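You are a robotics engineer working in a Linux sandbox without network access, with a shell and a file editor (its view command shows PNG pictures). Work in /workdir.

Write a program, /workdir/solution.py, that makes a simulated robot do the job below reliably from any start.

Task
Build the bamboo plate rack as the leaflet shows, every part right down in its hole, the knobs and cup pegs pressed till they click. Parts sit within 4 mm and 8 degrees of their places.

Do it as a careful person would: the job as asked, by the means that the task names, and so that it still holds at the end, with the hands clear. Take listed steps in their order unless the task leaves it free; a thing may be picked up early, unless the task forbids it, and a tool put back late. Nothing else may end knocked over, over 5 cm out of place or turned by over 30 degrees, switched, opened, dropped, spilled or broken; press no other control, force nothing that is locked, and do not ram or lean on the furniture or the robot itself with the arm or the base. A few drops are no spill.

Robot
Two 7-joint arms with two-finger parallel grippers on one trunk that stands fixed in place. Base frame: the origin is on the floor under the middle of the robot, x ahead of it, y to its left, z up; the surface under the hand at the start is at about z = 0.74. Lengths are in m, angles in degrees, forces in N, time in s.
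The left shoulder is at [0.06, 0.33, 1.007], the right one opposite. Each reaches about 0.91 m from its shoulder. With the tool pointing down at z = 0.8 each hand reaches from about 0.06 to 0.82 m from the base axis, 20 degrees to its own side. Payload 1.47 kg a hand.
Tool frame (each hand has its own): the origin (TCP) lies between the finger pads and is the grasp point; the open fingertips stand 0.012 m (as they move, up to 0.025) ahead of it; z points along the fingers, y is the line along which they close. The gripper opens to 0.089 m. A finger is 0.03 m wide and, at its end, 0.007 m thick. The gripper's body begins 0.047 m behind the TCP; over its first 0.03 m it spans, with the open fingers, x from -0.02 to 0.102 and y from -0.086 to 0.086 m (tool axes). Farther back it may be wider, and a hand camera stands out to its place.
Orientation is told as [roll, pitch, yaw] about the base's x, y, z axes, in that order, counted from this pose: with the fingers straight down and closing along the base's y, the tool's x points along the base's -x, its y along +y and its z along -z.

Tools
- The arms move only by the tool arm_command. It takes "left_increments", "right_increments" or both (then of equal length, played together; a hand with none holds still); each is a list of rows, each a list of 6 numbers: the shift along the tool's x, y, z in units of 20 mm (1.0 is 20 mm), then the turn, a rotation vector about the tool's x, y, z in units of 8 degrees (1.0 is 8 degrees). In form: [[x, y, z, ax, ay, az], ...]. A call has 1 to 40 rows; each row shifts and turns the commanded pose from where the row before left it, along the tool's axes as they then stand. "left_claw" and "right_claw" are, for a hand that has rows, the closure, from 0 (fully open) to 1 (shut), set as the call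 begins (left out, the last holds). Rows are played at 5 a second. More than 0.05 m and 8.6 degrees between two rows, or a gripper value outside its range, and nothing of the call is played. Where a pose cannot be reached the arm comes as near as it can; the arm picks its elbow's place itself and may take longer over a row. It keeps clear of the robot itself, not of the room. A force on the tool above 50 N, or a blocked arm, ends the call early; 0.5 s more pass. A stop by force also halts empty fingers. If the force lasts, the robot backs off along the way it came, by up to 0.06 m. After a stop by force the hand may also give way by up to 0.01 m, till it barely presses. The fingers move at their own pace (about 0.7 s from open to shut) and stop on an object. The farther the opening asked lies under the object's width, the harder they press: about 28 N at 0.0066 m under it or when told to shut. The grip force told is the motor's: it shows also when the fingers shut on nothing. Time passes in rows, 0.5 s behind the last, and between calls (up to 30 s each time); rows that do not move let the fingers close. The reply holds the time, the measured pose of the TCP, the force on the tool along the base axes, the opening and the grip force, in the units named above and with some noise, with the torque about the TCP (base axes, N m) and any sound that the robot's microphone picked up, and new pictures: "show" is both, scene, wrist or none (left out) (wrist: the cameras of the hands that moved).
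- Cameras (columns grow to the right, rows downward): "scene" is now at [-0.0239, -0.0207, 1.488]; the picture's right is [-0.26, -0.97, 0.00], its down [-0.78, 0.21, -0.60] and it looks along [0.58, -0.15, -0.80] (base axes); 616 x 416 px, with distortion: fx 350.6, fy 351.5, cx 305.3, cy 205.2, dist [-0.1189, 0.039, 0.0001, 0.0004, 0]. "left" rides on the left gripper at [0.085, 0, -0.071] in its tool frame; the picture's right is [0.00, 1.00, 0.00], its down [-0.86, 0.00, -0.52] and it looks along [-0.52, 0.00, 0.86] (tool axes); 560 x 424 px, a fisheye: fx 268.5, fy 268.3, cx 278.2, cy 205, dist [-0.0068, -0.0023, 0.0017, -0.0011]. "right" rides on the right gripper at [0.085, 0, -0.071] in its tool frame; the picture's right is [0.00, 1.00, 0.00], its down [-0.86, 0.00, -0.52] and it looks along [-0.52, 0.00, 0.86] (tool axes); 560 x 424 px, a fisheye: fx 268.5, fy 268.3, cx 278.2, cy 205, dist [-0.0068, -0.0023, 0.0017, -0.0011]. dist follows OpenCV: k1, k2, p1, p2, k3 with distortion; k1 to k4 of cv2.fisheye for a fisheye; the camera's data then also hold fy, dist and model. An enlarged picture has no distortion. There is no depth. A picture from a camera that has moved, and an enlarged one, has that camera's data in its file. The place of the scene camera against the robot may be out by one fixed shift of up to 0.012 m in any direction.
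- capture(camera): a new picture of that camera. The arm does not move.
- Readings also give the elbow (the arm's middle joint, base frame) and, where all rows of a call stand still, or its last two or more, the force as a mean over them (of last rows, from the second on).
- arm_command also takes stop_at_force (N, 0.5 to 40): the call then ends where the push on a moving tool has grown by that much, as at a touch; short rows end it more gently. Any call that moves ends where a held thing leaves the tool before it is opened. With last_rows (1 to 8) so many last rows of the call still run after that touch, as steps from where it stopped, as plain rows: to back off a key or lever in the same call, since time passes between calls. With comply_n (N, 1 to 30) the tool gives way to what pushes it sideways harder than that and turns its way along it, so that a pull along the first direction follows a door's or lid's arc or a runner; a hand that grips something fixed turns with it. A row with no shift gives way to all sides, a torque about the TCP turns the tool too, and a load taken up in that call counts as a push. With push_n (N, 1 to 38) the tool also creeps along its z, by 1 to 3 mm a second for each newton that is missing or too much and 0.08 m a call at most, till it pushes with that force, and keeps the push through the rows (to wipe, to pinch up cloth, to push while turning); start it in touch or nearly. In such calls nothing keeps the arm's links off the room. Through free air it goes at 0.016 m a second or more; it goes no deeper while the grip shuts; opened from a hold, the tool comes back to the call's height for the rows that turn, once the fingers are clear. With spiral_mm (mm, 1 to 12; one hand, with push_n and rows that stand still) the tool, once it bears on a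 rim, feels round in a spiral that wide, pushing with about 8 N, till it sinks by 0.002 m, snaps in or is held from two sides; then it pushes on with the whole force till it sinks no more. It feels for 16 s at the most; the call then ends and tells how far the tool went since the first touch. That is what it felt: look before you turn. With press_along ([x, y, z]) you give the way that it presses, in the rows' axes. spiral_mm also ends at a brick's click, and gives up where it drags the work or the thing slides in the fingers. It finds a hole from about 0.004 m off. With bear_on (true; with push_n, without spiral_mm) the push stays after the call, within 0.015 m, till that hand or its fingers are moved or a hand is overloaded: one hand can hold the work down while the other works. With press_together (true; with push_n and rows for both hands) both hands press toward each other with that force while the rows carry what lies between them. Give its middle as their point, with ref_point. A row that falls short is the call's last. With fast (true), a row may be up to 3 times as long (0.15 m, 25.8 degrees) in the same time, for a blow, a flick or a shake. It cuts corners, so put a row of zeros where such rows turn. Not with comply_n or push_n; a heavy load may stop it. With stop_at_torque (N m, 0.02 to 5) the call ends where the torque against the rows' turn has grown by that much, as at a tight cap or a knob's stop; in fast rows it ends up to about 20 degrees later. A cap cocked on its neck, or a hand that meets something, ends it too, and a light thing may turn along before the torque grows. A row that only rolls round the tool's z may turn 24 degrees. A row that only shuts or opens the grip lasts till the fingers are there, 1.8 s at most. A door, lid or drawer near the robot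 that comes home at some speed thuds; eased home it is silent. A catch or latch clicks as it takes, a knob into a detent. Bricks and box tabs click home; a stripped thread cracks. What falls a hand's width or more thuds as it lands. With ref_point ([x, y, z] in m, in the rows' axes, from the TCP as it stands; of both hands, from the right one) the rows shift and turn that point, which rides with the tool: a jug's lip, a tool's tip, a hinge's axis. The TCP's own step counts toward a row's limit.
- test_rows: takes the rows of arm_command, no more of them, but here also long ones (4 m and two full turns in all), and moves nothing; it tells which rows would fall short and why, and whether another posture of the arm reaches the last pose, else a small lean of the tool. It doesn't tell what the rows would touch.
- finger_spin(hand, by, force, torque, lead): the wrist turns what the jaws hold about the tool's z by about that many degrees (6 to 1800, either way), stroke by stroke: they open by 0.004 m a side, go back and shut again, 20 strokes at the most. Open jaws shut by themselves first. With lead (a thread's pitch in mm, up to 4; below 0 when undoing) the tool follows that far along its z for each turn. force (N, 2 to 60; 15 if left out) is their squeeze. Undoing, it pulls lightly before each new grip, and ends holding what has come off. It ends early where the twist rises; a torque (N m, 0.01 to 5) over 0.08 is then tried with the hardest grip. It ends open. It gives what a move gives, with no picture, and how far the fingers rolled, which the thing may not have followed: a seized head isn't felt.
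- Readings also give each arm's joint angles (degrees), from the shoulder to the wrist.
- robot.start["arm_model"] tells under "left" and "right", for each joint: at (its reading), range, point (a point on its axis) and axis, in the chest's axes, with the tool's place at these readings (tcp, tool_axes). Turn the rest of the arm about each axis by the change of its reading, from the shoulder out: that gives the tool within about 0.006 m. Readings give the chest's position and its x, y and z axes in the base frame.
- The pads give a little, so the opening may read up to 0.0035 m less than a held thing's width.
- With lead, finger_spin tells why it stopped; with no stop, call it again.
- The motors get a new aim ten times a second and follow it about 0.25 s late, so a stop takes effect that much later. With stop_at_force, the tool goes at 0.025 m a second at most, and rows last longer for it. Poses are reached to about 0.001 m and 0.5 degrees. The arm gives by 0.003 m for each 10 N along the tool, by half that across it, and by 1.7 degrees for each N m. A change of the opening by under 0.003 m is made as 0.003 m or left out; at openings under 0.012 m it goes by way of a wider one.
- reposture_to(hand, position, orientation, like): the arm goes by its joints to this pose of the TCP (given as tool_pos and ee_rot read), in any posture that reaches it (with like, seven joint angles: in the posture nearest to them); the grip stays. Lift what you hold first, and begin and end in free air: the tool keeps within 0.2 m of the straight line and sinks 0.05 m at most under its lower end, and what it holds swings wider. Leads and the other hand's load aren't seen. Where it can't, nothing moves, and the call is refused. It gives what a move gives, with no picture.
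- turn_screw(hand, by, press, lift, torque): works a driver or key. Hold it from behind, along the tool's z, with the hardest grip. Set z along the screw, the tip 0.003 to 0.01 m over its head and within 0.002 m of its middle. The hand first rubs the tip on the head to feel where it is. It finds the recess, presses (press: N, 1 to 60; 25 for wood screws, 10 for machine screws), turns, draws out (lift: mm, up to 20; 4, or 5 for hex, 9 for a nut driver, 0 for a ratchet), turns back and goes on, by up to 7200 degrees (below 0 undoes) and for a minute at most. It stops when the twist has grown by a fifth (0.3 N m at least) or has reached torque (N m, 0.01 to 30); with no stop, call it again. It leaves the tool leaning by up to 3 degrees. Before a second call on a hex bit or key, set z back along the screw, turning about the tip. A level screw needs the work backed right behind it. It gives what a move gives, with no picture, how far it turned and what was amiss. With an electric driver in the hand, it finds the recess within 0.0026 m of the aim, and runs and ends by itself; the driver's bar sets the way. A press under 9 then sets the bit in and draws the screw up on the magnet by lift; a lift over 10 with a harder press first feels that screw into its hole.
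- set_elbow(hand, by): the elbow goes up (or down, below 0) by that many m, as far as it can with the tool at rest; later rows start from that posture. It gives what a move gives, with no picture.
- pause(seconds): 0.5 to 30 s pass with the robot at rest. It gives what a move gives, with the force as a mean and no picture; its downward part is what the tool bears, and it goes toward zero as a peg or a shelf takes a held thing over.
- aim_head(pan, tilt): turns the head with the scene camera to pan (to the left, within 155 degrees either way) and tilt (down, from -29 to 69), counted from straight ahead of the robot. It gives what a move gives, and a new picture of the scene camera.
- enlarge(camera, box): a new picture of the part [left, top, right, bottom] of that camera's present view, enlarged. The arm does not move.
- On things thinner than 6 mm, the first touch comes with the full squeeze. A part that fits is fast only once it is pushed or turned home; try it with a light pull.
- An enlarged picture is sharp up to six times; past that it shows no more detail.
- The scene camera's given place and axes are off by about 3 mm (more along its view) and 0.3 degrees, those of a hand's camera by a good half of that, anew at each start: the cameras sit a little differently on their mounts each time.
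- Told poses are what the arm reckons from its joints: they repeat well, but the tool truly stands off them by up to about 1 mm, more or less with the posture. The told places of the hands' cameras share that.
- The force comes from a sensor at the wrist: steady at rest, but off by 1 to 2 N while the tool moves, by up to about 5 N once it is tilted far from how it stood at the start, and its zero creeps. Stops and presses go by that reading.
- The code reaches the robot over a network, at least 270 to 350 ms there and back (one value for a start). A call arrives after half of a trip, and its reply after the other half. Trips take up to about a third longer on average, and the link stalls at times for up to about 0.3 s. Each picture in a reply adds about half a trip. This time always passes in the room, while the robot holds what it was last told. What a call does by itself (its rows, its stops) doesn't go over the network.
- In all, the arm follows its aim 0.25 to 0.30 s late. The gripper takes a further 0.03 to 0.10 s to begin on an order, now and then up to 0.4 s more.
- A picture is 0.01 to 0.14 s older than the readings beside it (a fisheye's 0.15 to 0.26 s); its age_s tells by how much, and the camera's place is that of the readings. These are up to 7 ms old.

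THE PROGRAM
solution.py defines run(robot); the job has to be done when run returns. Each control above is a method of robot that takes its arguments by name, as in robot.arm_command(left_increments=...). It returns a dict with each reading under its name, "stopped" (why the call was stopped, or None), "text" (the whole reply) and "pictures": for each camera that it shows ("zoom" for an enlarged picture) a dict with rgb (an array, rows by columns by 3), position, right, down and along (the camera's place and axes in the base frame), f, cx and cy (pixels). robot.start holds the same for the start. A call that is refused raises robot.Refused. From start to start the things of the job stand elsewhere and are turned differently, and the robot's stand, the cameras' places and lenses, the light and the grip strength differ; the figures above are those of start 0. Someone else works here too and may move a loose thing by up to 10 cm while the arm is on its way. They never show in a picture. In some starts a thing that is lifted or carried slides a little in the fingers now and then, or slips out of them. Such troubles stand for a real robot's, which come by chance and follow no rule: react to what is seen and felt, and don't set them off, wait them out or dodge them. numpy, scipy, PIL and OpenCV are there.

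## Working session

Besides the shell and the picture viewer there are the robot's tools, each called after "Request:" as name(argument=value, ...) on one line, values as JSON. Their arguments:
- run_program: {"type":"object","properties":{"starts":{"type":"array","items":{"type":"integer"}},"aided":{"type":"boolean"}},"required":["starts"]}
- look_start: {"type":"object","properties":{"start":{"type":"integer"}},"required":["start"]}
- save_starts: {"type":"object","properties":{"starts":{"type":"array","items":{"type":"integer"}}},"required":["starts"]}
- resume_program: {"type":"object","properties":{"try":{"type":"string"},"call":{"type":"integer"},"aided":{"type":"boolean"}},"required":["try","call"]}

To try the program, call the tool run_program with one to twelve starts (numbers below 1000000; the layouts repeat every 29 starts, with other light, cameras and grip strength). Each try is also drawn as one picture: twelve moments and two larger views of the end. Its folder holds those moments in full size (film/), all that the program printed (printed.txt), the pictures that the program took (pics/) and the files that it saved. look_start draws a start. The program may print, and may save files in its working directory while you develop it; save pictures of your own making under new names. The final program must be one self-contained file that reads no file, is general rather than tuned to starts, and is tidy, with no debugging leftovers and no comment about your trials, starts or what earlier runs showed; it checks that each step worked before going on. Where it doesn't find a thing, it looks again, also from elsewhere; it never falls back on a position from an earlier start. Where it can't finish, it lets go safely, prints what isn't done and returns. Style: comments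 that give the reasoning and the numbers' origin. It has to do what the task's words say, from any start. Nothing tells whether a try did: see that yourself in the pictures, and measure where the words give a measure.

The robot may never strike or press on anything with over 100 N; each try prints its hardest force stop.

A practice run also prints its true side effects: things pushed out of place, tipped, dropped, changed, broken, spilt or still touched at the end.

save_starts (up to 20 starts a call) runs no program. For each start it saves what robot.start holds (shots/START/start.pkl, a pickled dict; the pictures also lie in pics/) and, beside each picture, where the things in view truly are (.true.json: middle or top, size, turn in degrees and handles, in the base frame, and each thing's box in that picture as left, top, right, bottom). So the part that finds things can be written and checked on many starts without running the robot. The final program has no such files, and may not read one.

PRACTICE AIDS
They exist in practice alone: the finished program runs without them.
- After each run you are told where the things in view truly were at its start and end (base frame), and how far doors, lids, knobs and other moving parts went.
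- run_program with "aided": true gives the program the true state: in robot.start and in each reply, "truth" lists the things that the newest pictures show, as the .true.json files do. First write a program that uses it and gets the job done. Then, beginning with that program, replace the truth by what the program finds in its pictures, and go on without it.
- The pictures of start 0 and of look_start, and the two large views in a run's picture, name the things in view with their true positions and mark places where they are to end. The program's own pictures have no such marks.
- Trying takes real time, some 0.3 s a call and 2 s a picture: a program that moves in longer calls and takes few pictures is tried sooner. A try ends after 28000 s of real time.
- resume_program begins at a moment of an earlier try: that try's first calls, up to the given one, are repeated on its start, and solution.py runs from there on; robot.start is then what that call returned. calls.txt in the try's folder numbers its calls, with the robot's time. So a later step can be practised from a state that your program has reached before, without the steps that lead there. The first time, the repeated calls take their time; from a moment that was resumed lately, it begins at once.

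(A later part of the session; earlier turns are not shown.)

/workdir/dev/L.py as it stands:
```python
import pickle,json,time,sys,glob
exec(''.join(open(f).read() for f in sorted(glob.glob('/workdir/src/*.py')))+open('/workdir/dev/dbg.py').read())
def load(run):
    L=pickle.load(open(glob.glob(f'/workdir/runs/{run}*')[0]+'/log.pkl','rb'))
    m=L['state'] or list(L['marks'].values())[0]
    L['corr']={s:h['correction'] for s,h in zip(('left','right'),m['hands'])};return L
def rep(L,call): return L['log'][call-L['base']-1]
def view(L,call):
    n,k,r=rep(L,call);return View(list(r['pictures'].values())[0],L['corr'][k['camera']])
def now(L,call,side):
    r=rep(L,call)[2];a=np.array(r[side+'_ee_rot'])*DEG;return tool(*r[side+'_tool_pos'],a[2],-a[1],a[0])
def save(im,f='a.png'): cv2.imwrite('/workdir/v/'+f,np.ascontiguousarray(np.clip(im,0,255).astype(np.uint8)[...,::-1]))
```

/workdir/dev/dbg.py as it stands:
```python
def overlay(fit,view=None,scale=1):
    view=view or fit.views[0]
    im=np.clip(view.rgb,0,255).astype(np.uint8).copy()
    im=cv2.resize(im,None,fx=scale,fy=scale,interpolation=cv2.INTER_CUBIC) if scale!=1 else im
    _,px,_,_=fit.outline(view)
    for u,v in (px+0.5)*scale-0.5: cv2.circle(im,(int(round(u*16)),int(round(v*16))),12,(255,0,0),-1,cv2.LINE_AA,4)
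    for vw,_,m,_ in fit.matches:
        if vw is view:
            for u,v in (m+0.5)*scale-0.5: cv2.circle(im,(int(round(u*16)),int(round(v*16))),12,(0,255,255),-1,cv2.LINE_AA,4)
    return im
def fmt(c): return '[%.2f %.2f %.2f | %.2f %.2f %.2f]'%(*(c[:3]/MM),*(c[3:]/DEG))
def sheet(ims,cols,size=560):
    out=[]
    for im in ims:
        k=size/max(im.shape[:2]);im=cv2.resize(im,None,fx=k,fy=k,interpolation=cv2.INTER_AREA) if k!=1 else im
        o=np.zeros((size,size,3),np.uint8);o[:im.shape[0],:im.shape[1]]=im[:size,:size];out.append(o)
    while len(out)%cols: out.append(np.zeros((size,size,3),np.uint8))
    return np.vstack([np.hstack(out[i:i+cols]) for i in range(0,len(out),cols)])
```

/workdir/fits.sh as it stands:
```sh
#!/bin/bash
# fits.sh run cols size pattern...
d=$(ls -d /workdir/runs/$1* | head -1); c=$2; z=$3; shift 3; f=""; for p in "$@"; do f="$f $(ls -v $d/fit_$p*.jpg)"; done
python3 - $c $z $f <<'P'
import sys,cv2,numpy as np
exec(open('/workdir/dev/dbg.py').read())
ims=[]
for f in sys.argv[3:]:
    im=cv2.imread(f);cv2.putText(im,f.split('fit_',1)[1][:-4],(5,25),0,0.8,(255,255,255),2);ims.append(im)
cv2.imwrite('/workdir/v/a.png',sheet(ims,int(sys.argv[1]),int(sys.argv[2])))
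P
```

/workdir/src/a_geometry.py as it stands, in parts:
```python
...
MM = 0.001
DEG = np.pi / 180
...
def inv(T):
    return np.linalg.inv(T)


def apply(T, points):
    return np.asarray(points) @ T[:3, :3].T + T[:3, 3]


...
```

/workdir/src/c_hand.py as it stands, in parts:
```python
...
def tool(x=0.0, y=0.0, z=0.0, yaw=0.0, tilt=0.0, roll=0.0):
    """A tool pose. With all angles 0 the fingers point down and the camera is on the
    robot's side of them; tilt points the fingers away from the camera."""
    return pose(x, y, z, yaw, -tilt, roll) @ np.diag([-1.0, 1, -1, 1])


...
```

```bash
cd /workdir && ./fits.sh 013_start3 3 640 064_15 069_17 069_18 0[34]?_8_ 0[45]?_10_ 0[89]?_24_
```

```text
(no output)
```

View /workdir/v/a.png

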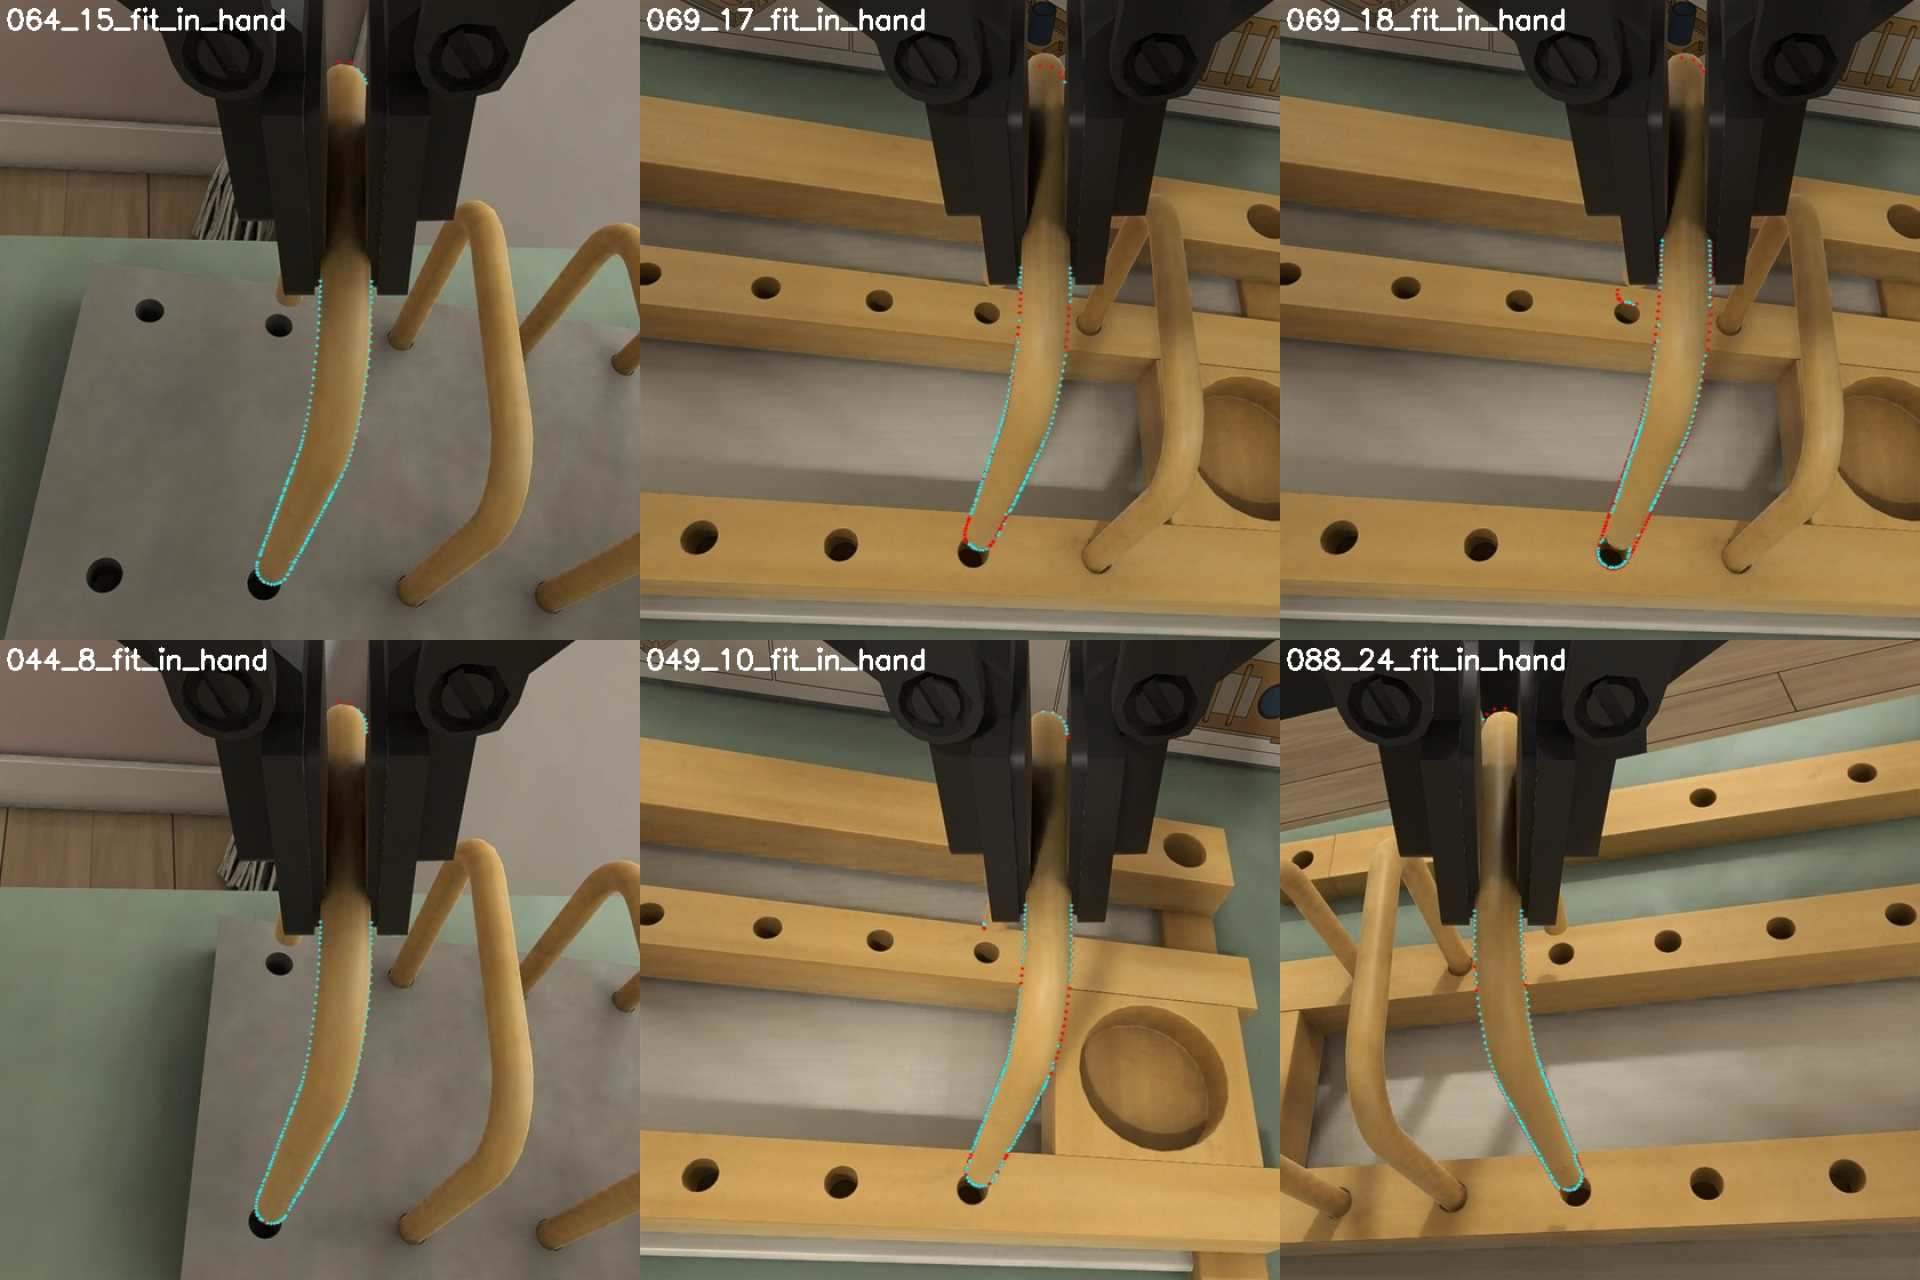

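```bash
cd /workdir && cat > dev/slides.py <<'P'
# true pose of the held part in the tool frame, picture by picture
exec(open('/workdir/dev/L.py').read())
def pose_of(r,side):
    a=np.array(r[side+'_ee_rot'])*DEG;return tool(*r[side+'_tool_pos'],a[2],-a[1],a[0])
for run in [d.split('/')[-1] for a in sys.argv[1:] for d in sorted(glob.glob('/workdir/runs/'+a+'*'))]:
  L=pickle.load(open(f'/workdir/runs/{run}/log.pkl','rb'));last={};seq=[];n_hold=0
  def flush():
    global seq,n_hold
    if len(seq)>1:
        n_hold+=1;P=np.array([s[2] for s in seq])
        if np.abs(P-P[0]).max()>1.6 or max(s[3] for s in seq)>1: print('  ',run,seq[0][1],' -> '.join('%d %s t%d'%(s[0],np.round(s[2],1),s[3]) for s in seq))
    seq=[]
  for i,(n,k,r) in enumerate(L['log']):
    side='left' if 'left_increments' in k or k.get('hand')=='left' or k.get('camera')=='left' else 'right'
    if side+'_tool_pos' in r:
        last[side]=r
        if seq and seq[-1][4]==side and r[side+'_gripper_force']<10: flush()
    if r.get('truth') and side in last and last[side][side+'_gripper_force']>10:
        T=pose_of(last[side],side);c=[(np.linalg.norm(apply(inv(T),t['centre'])-[0,0,.03]),t) for t in r['truth']];d,t=min(c,key=lambda a:a[0])
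        if d<.045: seq.append((i+1+L['base'],t['name'],apply(inv(T),t['centre'])/MM,t['tilt'],side))
  flush();print(run,n_hold,'holds')
P
python3 dev/slides.py 013 012
```

```text
   013_start1 plate hoop 42 [-1.  -7.4 56.9] t1 -> 43 [-0.9 -8.1 57.4] t0 -> 44 [-0.9 -8.1 57.4] t0 -> 45 [-0.6 -7.3 57. ] t0 -> 46 [-0.5 -8.8 57.2] t19 -> 47 [-1.5 -8.3 57.1] t0 -> 48 [-1.3 -8.3 57.3] t0 -> 49 [-1.3 -8.3 57.3] t0 -> 50 [-1.2 -8.6 56.7] t0 -> 51 [-0.8 -8.2 57. ] t0 -> 52 [-0.6 -7.9 57. ] t0 -> 53 [ -0.6 -10.7  55.5] t1
   013_start1 plate hoop 63 [ 0.1  7.4 55.9] t0 -> 64 [-0.1  7.7 56.4] t0 -> 65 [-0.1  7.7 56.4] t0 -> 66 [-0.6  7.3 56.2] t0 -> 67 [-0.5  8.2 56.6] t3 -> 68 [-0.9  8.5 56. ] t0 -> 69 [-0.7  7.9 56. ] t0 -> 70 [-0.7  7.9 56. ] t0 -> 71 [-1.3  8.7 56.4] t0 -> 72 [-0.5  7.5 55.9] t0 -> 73 [-1.1  8.6 55.4] t0
   013_start1 plate hoop 83 [ 0.5  8.  56.3] t1 -> 84 [-0.   7.5 56.7] t0 -> 85 [-0.   7.5 56.7] t0 -> 86 [-0.5  7.8 56.5] t0 -> 87 [-0.9  8.1 56.7] t0 -> 88 [-0.8  8.4 56.8] t0 -> 89 [-0.8  8.4 56.8] t0 -> 90 [-0.9  8.3 56.9] t0 -> 91 [-0.3  9.8 56.6] t2 -> 92 [-0.3  9.9 55.7] t2
   013_start1 plate hoop 102 [-0.7  7.5 56.3] t0 -> 103 [-0.5  7.3 56.7] t0 -> 104 [-0.5  7.3 56.7] t0 -> 105 [-0.4  7.9 56.5] t0 -> 106 [-0.8  8.6 56.4] t0 -> 107 [-1.4  8.2 56.9] t0 -> 108 [-1.4  8.2 56.9] t0 -> 109 [-1.5  8.5 56.3] t0 -> 110 [-1.1  8.5 56.1] t0 -> 111 [-0.9  8.2 55.7] t0 -> 112 [ 1.   7.6 55.1] t2
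   013_start1 plate hoop 142 [-0.4 -8.4 55.9] t1 -> 143 [-0.7 -8.6 56.1] t1 -> 144 [-0.7 -8.6 56.1] t1 -> 145 [-1.  -8.  56.1] t1 -> 146 [-0.  -9.1 56.2] t1 -> 147 [ 0.  -8.8 56. ] t1 -> 148 [ 0.  -8.8 56. ] t1 -> 149 [ 0.2 -8.8 55.6] t1 -> 150 [-0.2 -9.4 56.5] t1 -> 151 [-1.5 -8.7 55.8] t1 -> 152 [ -4.2 -10.   51.2] t7
   013_start1 plate hoop 161 [-1.  -7.4 56.6] t0 -> 162 [-0.9 -8.5 56.9] t0 -> 163 [-0.9 -8.5 56.9] t0 -> 164 [-0.9 -8.  57.5] t0 -> 165 [-0.7 -8.8 56.7] t0 -> 166 [-0.1 -9.  56.8] t0 -> 167 [-1.1 -8.1 57. ] t0 -> 168 [-0.4 -8.3 56.9] t0 -> 169 [-0.1 -8.6 56.6] t0 -> 170 [-0.3 -8.9 56. ] t0
013_start1 8 holds
   013_start2 plate hoop 61 [-0.5  8.6 56.1] t0 -> 62 [-0.6  8.2 55.9] t0 -> 63 [-0.6  8.2 55.9] t0 -> 64 [-0.3  8.4 56.1] t0 -> 65 [-0.6  8.8 55.5] t2 -> 66 [-0.5  8.6 56. ] t0 -> 67 [-0.8  8.2 56.5] t0 -> 68 [-0.8  8.  55.5] t0 -> 69 [-0.2  8.3 56.3] t0 -> 70 [-0.2  8.6 55.6] t0
   013_start2 plate hoop 80 [ 0.3  7.9 55.9] t0 -> 81 [-0.4  8.1 56.4] t1 -> 82 [-0.4  8.1 56.4] t1 -> 83 [-0.1  8.7 56.4] t1 -> 84 [-0.4  8.4 56.2] t2 -> 85 [-0.2  8.4 56.2] t1 -> 86 [-0.2  7.6 56.3] t1 -> 87 [-0.2  7.6 56.3] t0 -> 88 [-0.5  8.3 56.1] t0 -> 89 [ 0.   8.3 55.7] t0 -> 90 [ 0.3  8.6 55.5] t1 -> 91 [-0.4 11.  54.2] t3
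   013_start2 plate hoop 101 [ 0.2  8.2 56.1] t0 -> 102 [-0.3  8.  56.6] t0 -> 103 [-0.3  8.  56.6] t0 -> 104 [-0.   8.5 56.3] t0 -> 105 [-0.   8.8 56.6] t3 -> 106 [ 0.1  8.2 56.9] t0 -> 107 [ 0.1  8.4 56.7] t0 -> 108 [ 0.1  8.4 56.7] t0 -> 109 [-0.   8.1 56.7] t0 -> 110 [-0.6  8.3 56.1] t0 -> 111 [ 0.7  8.7 55.7] t1
   013_start2 plate hoop 121 [-0.1  8.2 56. ] t0 -> 122 [-0.4  8.  56.3] t0 -> 123 [-0.4  8.  56.3] t0 -> 124 [-0.3  8.6 56.5] t0 -> 125 [ 0.6  8.3 56.4] t2 -> 126 [ 0.3  8.5 56.2] t0 -> 127 [-0.3  8.  56.2] t0 -> 128 [-0.3  8.  56.2] t0 -> 129 [-0.7  8.1 56.3] t0 -> 130 [ 0.1  8.  56. ] t0 -> 131 [-0.5  9.1 55.6] t1 -> 132 [-1.  11.1 53.4] t3
   013_start2 plate hoop 142 [-0.4  8.2 56. ] t0 -> 143 [-0.3  8.3 56.2] t0 -> 144 [-0.3  8.5 57.2] t0 -> 145 [-0.4  8.7 56.5] t0 -> 146 [-0.3  9.  56.3] t1 -> 147 [-0.5  8.7 56.6] t1 -> 148 [-0.5  8.5 55.7] t1 -> 149 [-0.4  8.5 56.5] t1 -> 150 [-0.6  9.5 56.3] t1 -> 151 [-0.1  9.6 56.1] t1 -> 152 [ 1.1  7.6 54. ] t4
   013_start2 spoon pot 183 [ 0.5 -0.9 33.8] t0 -> 184 [ 0.1 -0.8 34.3] t0 -> 185 [ 0.1 -0.8 34.3] t0 -> 186 [ 0.3 -0.2 34.1] t0 -> 187 [-0.7  0.6 33.8] t0 -> 188 [ 1.6  0.1 34.7] t0 -> 189 [ 1.1  0.3 34.6] t0 -> 190 [ 1.1  0.3 33.6] t0 -> 191 [ 1.   0.3 34.3] t0 -> 192 [ 1.2  0.7 34.8] t0 -> 193 [ 1.3  0.7 33.8] t0
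013_start2 8 holds
   013_start3 plate hoop 42 [ 0.6  7.6 56.3] t0 -> 43 [ 0.5  8.  56.3] t0 -> 44 [ 0.5  8.  56.3] t0 -> 45 [ 0.5  8.4 56.6] t0 -> 46 [ 0.7  8.1 56.2] t2 -> 47 [ 0.5  8.8 56.2] t0 -> 48 [ 0.   8.  56.8] t0 -> 49 [ 0.1  9.  56.6] t0 -> 50 [-0.2  8.2 56.5] t0 -> 51 [ 0.5  8.3 56.3] t0 -> 52 [ 0.2  9.2 55.6] t1
   013_start3 plate hoop 62 [ 0.3  8.1 55.9] t0 -> 63 [ 0.2  8.6 56.3] t0 -> 64 [ 0.2  8.6 56.3] t0 -> 65 [ 0.2  8.3 56.9] t0 -> 66 [ 0.6  8.2 56.1] t1 -> 67 [ 0.   7.8 56.4] t0 -> 68 [-0.   7.7 52.2] t1 -> 69 [-0.   7.7 52.2] t1 -> 70 [ 0.6  8.  52.8] t1 -> 71 [ 0.3  7.6 51.9] t1
   013_start3 plate hoop 81 [-1.3 -8.6 56.1] t0 -> 82 [-1.2 -8.8 56.5] t0 -> 83 [-1.2 -8.8 56.5] t0 -> 84 [-1.1 -8.4 56.4] t0 -> 85 [-0.5 -8.4 56.4] t2 -> 86 [-1.2 -8.9 57. ] t0 -> 87 [-1.1 -8.6 56.8] t0 -> 88 [-1.1 -8.6 56.8] t0 -> 89 [-0.5 -8.4 56.7] t0 -> 90 [-0.8 -8.1 56.7] t0 -> 91 [-1.2 -9.4 56.1] t1 -> 92 [ -0.4 -10.1  54. ] t3
   013_start3 plate hoop 122 [-1.5 -8.6 55.9] t0 -> 123 [-1.4 -9.2 56.1] t0 -> 124 [-1.4 -9.2 56.1] t0 -> 125 [-1.4 -8.3 56.4] t0 -> 126 [-1.2 -8.5 56.4] t0 -> 127 [-1.4 -9.1 56.5] t0 -> 128 [-1.4 -9.1 56.5] t0 -> 129 [-1.4 -8.6 56.9] t0 -> 130 [-1.7 -8.5 56.7] t1 -> 131 [-1.8 -9.8 56. ] t2 -> 132 [-2.1 -8.  55.9] t1
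   013_start3 plate hoop 142 [-0.9 -9.  55.7] t0 -> 143 [-1.4 -8.3 55.9] t0 -> 144 [-1.4 -8.3 55.9] t0 -> 145 [-1.6 -8.3 55.9] t0 -> 146 [-1.1 -8.2 55.8] t0 -> 147 [-1.2 -8.4 56.9] t0 -> 148 [-1.2 -8.2 55.9] t0 -> 149 [-0.9 -8.2 56.4] t0 -> 150 [-0.9 -8.5 56.9] t0 -> 151 [-3.7 -8.6 55.3] t4 -> 152 [-7.7 -9.5 52.2] t10
013_start3 8 holds
   013_start4 plate hoop 61 [-0.9  8.5 55.9] t0 -> 62 [-1.2  9.1 56.4] t0 -> 63 [-1.2  9.1 56.4] t0 -> 64 [-0.7  8.8 57. ] t0 -> 65 [ 0.   9.  56.6] t2 -> 66 [-0.9  9.1 56.5] t0 -> 67 [-0.8  9.  56.3] t0 -> 68 [-0.8  9.  56.3] t0 -> 69 [-0.3  8.6 56.9] t0 -> 70 [-0.4  9.3 56. ] t0 -> 71 [ 0.   9.7 55.7] t1
   013_start4 plate hoop 81 [-1.6  8.7 56.3] t0 -> 82 [-1.5  9.  56.3] t0 -> 83 [-1.5  9.  56.3] t0 -> 84 [-1.5  9.4 56.8] t0 -> 85 [-1.   9.3 56.9] t2 -> 86 [-0.9  9.2 56.5] t1 -> 87 [-0.5  8.6 56.9] t1 -> 88 [-0.5  8.6 56.9] t1 -> 89 [-1.   9.3 56.8] t1 -> 90 [-1.   9.7 56. ] t1 -> 91 [-0.5 11.7 55.4] t3 -> 92 [-0.3 10.1 55.5] t3
   013_start4 plate hoop 102 [-0.6  9.1 56. ] t1 -> 103 [-0.4  9.4 56.4] t0 -> 104 [-0.4  9.4 56.4] t1 -> 105 [-0.7  9.5 56.7] t1 -> 106 [-0.1  9.3 56.7] t3 -> 107 [-0.4  8.8 56.4] t0 -> 108 [-0.5  9.  56.3] t0 -> 109 [-0.5  9.2 57.2] t0 -> 110 [-0.3  9.  56.6] t0 -> 111 [-0.9  9.7 56.1] t1 -> 112 [-0.   9.7 55.9] t1 -> 113 [ 1.   9.  55.3] t2
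   013_start4 plate hoop 123 [-0.3  9.5 56.7] t1 -> 124 [-0.4  8.6 56.6] t0 -> 125 [-0.3  9.6 56.4] t0 -> 126 [-0.2  9.2 56.8] t1 -> 127 [-0.7  9.4 57.2] t2 -> 128 [ 0.3  9.  56.9] t0 -> 129 [-0.4  9.2 57.1] t0 -> 130 [-0.4  9.2 57.1] t0 -> 131 [-0.1  9.5 56.8] t0 -> 132 [-0.2  9.5 56.4] t1 -> 133 [-0.4 11.3 55.5] t3 -> 134 [ 0.2 13.3 54.3] t6
   013_start4 plate hoop 143 [-0.9  8.5 56.5] t0 -> 144 [-1.   8.3 57. ] t0 -> 145 [-1.   8.3 57. ] t0 -> 146 [-0.8  8.6 57.2] t0 -> 147 [-1.7  8.5 56.9] t19 -> 148 [-0.6  8.6 57.6] t0 -> 149 [-0.8  8.6 56.6] t0 -> 150 [-0.8  8.6 56.6] t0 -> 151 [-1.1  8.9 57.5] t0 -> 152 [-0.8  9.  56.6] t1 -> 153 [-0.7  9.9 56.2] t2 -> 154 [-0.  10.2 54. ] t1
   013_start4 plate hoop 163 [-0.6  7.8 56.6] t1 -> 164 [-0.4  8.1 56.8] t1 -> 165 [-0.4  8.1 56.8] t1 -> 166 [-0.7  8.1 56.7] t1 -> 167 [-0.8  7.8 57. ] t19 -> 168 [-0.4  9.  57.2] t0 -> 169 [-0.9  8.2 56.6] t0 -> 170 [-0.9  8.2 56.6] t0 -> 171 [-0.1  8.9 57.2] t0 -> 172 [-0.8  8.6 57. ] t0 -> 173 [-0.6  9.4 56.2] t1
013_start4 8 holds
   012_start0 post knob 99 [ 0.3  0.  15.5] t0 -> 100 [ 0.1 -0.3 15.5] t0 -> 101 [ 0.1 -0.3 15.5] t0 -> 102 [ 0.1  0.1 14.9] t0 -> 103 [ 0.1 -0.4 14.7] t0 -> 104 [ 0.4  0.  15.7] t0 -> 105 [ 0.2  0.3 15.3] t0 -> 106 [ 0.2  0.3 15.3] t0 -> 107 [-0.3 -0.2 15.1] t0 -> 108 [ 0.1  0.  15.6] t0 -> 109 [ 0.1 -0.5 14.6] t2
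   012_start0 cup rail 148 [ 34.6 -15.8  44.6] t0 -> 149 [ 33.4 -15.5  38.5] t0
   012_start0 cup peg 159 [1.9 0.  8.6] t0 -> 160 [ 2.3 -0.3  8.5] t0 -> 161 [ 2.3 -0.3  8.5] t0 -> 162 [2.  0.3 9.1] t0 -> 163 [ 2.  -0.4  8.4] t14 -> 164 [ 2.3 -0.5  8.5] t0 -> 165 [ 2.5 -0.3  8.4] t0 -> 166 [ 2.5 -0.3  8.4] t0 -> 167 [1.6 0.3 8.2] t0 -> 168 [ 1.7 -0.   9. ] t0 -> 169 [2.1 0.4 8.6] t1
   012_start0 cup peg 179 [ 2.  -0.3  7.8] t0 -> 180 [ 2.3 -0.3  7.7] t0 -> 181 [ 2.3 -0.3  7.7] t0 -> 182 [ 2.2 -0.   7.2] t0 -> 183 [2.2 0.5 7.4] t13 -> 184 [ 2.5 -0.5  7.9] t0 -> 185 [2.  0.  7.4] t0 -> 186 [2.  0.  7.4] t0 -> 187 [2.  0.  7.4] t0 -> 188 [ 2.3 -0.   8.1] t0 -> 189 [2.1 0.1 7.7] t0
   012_start0 plate hoop 201 [ 1.2  8.8 55.9] t1 -> 202 [ 0.9  7.9 56.6] t0 -> 203 [ 0.9  7.9 56.6] t0 -> 204 [ 1.2  9.1 56.6] t0 -> 205 [ 0.8  8.3 56.6] t2 -> 206 [ 0.2  8.6 56.9] t0 -> 207 [ 0.3  8.2 56.5] t0 -> 208 [ 0.3  8.2 56.5] t0 -> 209 [ 0.4  8.5 55.9] t1 -> 210 [ 0.4  9.1 56.3] t1
012_start0 6 holds
```

```bash
cd /workdir && ls && wc -l src/*.py dev/*.py && cat src/a_geometry.py
```

```text
build.py
dev
fits.sh
last.sh
mont.py
pics
runs
shots
solution.py
src
src_old1
start0
tr.sh
v
  216 src/a_geometry.py
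  321 src/b_vision.py
  233 src/c_hand.py
  401 src/d_job.py
   12 dev/L.py
   31 dev/an.py
   18 dev/dbg.py
   32 dev/e1.py
   34 dev/e2.py
   26 dev/e3.py
   30 dev/e4.py
   21 dev/slides.py
   52 dev/t1.py
   20 dev/t10.py
   26 dev/t11.py
   23 dev/t2.py
   23 dev/t3.py
   19 dev/t4.py
   13 dev/t5.py
   32 dev/t6.py
   15 dev/t7.py
   10 dev/t8.py
   22 dev/t9.py
   98 dev/wrap.py
   83 dev/xlib.py
 1811 total
import cv2
import numpy as np
from scipy.optimize import least_squares
from scipy.spatial.transform import Rotation

MM = 0.001
DEG = np.pi / 180
TABLE = 0.74                 # height of the bench, from the task's description


# ----------------------------------------------------------------------------
# Poses are 4 x 4 matrices in the base frame.
# ----------------------------------------------------------------------------

def pose(x=0.0, y=0.0, z=0.0, yaw=0.0, pitch=0.0, roll=0.0):
    T = np.eye(4)
    T[:3, :3] = Rotation.from_euler("xyz", [roll, pitch, yaw]).as_matrix()
    T[:3, 3] = x, y, z
    return T


def twist(d):
    """The pose made of a shift d[:3] and a rotation vector d[3:]."""
    T = np.eye(4)
    T[:3, :3] = Rotation.from_rotvec(d[3:]).as_matrix()
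    T[:3, 3] = d[:3]
    return T


def untwist(T):
    return np.r_[T[:3, 3], Rotation.from_matrix(T[:3, :3]).as_rotvec()]


def inv(T):
    return np.linalg.inv(T)


def apply(T, points):
    return np.asarray(points) @ T[:3, :3].T + T[:3, 3]


def moved(T, x=0.0, y=0.0, z=0.0):
    """T shifted along the base axes."""
    return pose(x, y, z) @ T


def yaw_of(T):
    return np.arctan2(T[1, 0], T[0, 0])


def lean_of(T):
    """Angle between the pose's z axis and the vertical."""
    return np.arccos(np.clip(T[2, 2], -1, 1))


def unit(v):
    return v / np.maximum(np.linalg.norm(v, axis=-1, keepdims=True), 1e-12)


def span(a, b, step):
    """Points from a to b, both included, at most `step` apart."""
    a, b = np.asarray(a, float), np.asarray(b, float)
    return np.linspace(a, b, int(np.ceil(np.linalg.norm(b - a) / step - 1e-9)) + 1)


def ring(x, y, z, radius, count):
    a = np.arange(count) * 2 * np.pi / count
    return np.c_[x + radius * np.cos(a), y + radius * np.sin(a), np.full(count, z)]


def chain(a, b, radius):
    """Balls (x, y, z, radius) that fill a rod from a to b."""
    centres = span(a, b, max(radius, 5 * MM))
    return np.c_[centres, np.full(len(centres), radius)]


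def placed_balls(T, balls):
    return np.c_[apply(T, balls[:, :3]), balls[:, 3]]


def extent(T, balls, margin):
    """Points that enclose the balls at pose T."""
    return np.vstack([apply(T, balls[:, :3]) + way * (balls[:, 3:] + margin) for way in np.r_[np.eye(3), -np.eye(3)]])


# ----------------------------------------------------------------------------
# Shapes. Each gives `balls`, which stand for it in collision checks, and
# `outline(eye)`: points of the edges seen from `eye`, with their outward
# normals and their tangents. All sizes were measured in enlarged pictures.
# ----------------------------------------------------------------------------

class Turned:
    """A solid of revolution about z, from its profile [(z, radius), ...] in mm."""

    def __init__(self, profile, look):
        self.look = look
        self.z, self.r = np.array(profile, float).T * MM
        self.height = self.z[-1]
        corners = np.c_[np.r_[0, self.r, 0], np.r_[self.z[0], self.z, self.z[-1]]]
        steps = np.diff(corners, axis=0)
        slopes = np.arctan2(-steps[:, 0], steps[:, 1])     # elevation of each face's normal
        samples = []
        for i, slope in enumerate(slopes):
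            samples += [(*p, slope) for p in span(corners[i], corners[i + 1], MM)]
            if i + 1 < len(slopes) and slopes[i + 1] > slope:   # a convex corner has a fan of normals
                samples += [(*corners[i + 1], s) for s in span(slope, slopes[i + 1], 0.25 * DEG)]
        self.samples = np.array(samples)
        z = span(self.r[1], self.height - self.r[-2], 5 * MM)
        self.balls = np.c_[0 * z, 0 * z, z, np.interp(z, self.z, self.r) + 0.5 * MM]

    def outline(self, eye):
        # The surface is seen edge-on where its normal is square to the line of sight.
        r, z, slope = self.samples.T
        reach, bearing = np.hypot(eye[0], eye[1]) + 1e-9, np.arctan2(eye[1], eye[0])
        cosine = (r + np.tan(slope) * (z - eye[2])) / reach
        seen = np.abs(cosine) < 1
        a = bearing + np.r_[np.arccos(cosine[seen]), -np.arccos(cosine[seen])]
        r, z, slope = np.tile(self.samples[seen].T, 2)
        points = np.c_[r * np.cos(a), r * np.sin(a), z]
        normals = np.c_[np.cos(slope) * np.cos(a), np.cos(slope) * np.sin(a), np.sin(slope)]
        sight = unit(eye - points)
        probe = points[:, None] + sight[:, None] * np.linspace(-0.06, 0.06, 60)[:, None]
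        solid = np.interp(probe[..., 2], self.z, self.r, left=-1, right=-1)
        free = (np.hypot(probe[..., 0], probe[..., 1]) > solid - 0.2 * MM).all(axis=1)
        return points[free], normals[free], np.cross(normals, sight)[free]


class Hoop:
    """A U of 8 mm rod in the x-z plane, feet at z = 0, legs 80 mm apart."""

    look = "wood"
    radius, half, bar, bend = 4 * MM, 40 * MM, 89 * MM, 18 * MM
    height = bar + radius

    def __init__(self):
        a = span(0, 90 * DEG, 4 * DEG)
        side = np.vstack([
            span([self.half, 0, 5 * MM], [self.half, 0, self.bar - self.bend], MM)[:-1],
            np.c_[self.half - self.bend * (1 - np.cos(a)), 0 * a, self.bar - self.bend * (1 - np.sin(a))],
            span([self.half - self.bend, 0, self.bar], [0, 0, self.bar], MM)[1:-1]])
        self.axis = np.vstack([side, side[::-1] * [-1, 1, 1]])
        self.along = unit(np.gradient(self.axis, axis=0))
        self.balls = np.c_[self.axis[::5], np.full(len(self.axis[::5]), self.radius + 0.5 * MM)]
        self.foot = Turned([(0, 3), (1, 4), (12, 4)], "wood")

    def outline(self, eye):
        toward = eye - self.axis
        toward -= self.along * (toward * self.along).sum(axis=1, keepdims=True)
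        sine = np.minimum(self.radius / np.linalg.norm(toward, axis=1, keepdims=True), 1)
        sideways = np.cross(self.along, unit(toward)) * np.sqrt(1 - sine ** 2)
        normals = [sine * unit(toward) + s * sideways for s in (1, -1)]
        points = [self.axis + self.radius * n for n in normals]
        for x in (self.half, -self.half):
            p, n, _ = self.foot.outline(eye - [x, 0, 0])
            points.append(p[p[:, 2] < 5 * MM] + [x, 0, 0])
            normals.append(n[p[:, 2] < 5 * MM])
        points, normals = np.vstack(points), np.vstack(normals)
        sight = unit(eye - points)
        gap = np.linalg.norm(np.cross(self.axis[None, ::2] - points[:, None], sight[:, None]), axis=2)
        free = gap.min(axis=1) > self.radius - 0.3 * MM
        return points[free], normals[free], np.cross(normals, sight)[free]


class Holes:
    """The rims of round holes [(x, y, z, radius), ...] in level faces."""

    look = "hole"

    def __init__(self, holes):
        self.points = np.vstack([ring(*h, int(h[3] * 8000)) for h in holes])
        self.normals = np.vstack([ring(0, 0, 0, 1, int(h[3] * 8000)) for h in holes])

    def outline(self, eye):
        return self.points, self.normals, np.cross(self.normals, [0, 0, 1])


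POST = Turned([(0, 8), (1, 9), (109.7, 9), (110, 8.7), (110.01, 5), (132.5, 5), (134, 3.7)], "wood")
PEG = Turned([(0, 4), (1, 5), (11, 5), (11.01, 7), (61, 7), (67, 8.5), (73, 7.5), (76, 0.3)], "wood")
KNOB = Turned([(0, 11.7), (0.3, 12), (12, 12), (12.01, 11.4), (17, 10.9), (20.5, 7.5), (22, 0.3)], "knob")
POT = Turned([(0, 24), (1, 25), (84, 25), (85, 24.5)], "pot")
HOOP = Hoop()

# The frame's origin is the middle of its top face; x points to its back bar, y to the left.
FRAME_TOP = TABLE + 36 * MM
POST_SEATS = [(72 * MM, y * MM) for y in (150, -150)]
HOOP_SEATS = [(-30 * MM, (146 - 36 * k) * MM) for k in range(7)]
POT_SEAT = (-30 * MM, -128 * MM)
FRAME_BALLS = np.vstack(
    [chain([x * MM, -0.16, -14 * MM], [x * MM, 0.16, -14 * MM], 15 * MM) for x in (-72, 10, 72)]
    + [chain([-0.078, y * MM, -14 * MM], [0.078, y * MM, -14 * MM], 15 * MM) for y in (-155, -128, 155)])


class Rail:
    """The cup rail, 330 x 26 x 16 mm, along y, with its underside at z = 0."""

    height = 16 * MM
    post_holes = [(0, y * MM, 16 * MM, 5.7 * MM) for y in (150, -150)]
    peg_holes = [(0, y * MM, 16 * MM, 5.5 * MM) for y in (93, 31, -31, -93)]
    balls = np.vstack([chain([x * MM, -0.158, 8 * MM], [x * MM, 0.158, 8 * MM], 8.5 * MM) for x in (-5, 5)])


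RAIL = Rail()

# The two grey stands that the parts come in; origins in the middle, on the bench.
HOOP_SPOTS = [pose(40 * MM * k, 0, 4 * MM, yaw=90 * DEG) for k in range(-3, 4)]
POST_SPOTS = [pose(60 * MM, y * MM, 6 * MM) for y in (30, -30)]
PEG_SPOTS = [pose(x * MM, y * MM, 9 * MM) for x in (-60, 0) for y in (30, -30)]
STAND_TOP = 20 * MM
PEG_STAND_BALLS = np.vstack([chain([-0.08, y, 0.012], [0.08, y, 0.012], 0.013) for y in span(-0.04, 0.04, 0.02)])
HOOP_STAND_BALLS = np.vstack([chain([-0.13, y, 0.008], [0.13, y, 0.008], 0.013) for y in span(-0.045, 0.045, 0.02)])

# The leaflet stands on the bench, 0.41 m wide and 0.32 m high, and leans back; origin: the middle
# of its foot. Its balls begin 3 mm before it and end 15 mm beside it, as it is found less exactly.
LEAFLET_LEAN = 14 * DEG
LEAFLET_BALLS = placed_balls(pose(pitch=LEAFLET_LEAN), np.array(
    [[0.017, y, z, 0.02] for y in span(-0.2, 0.2, 0.02) for z in span(0.02, 0.31, 0.02)]))
```

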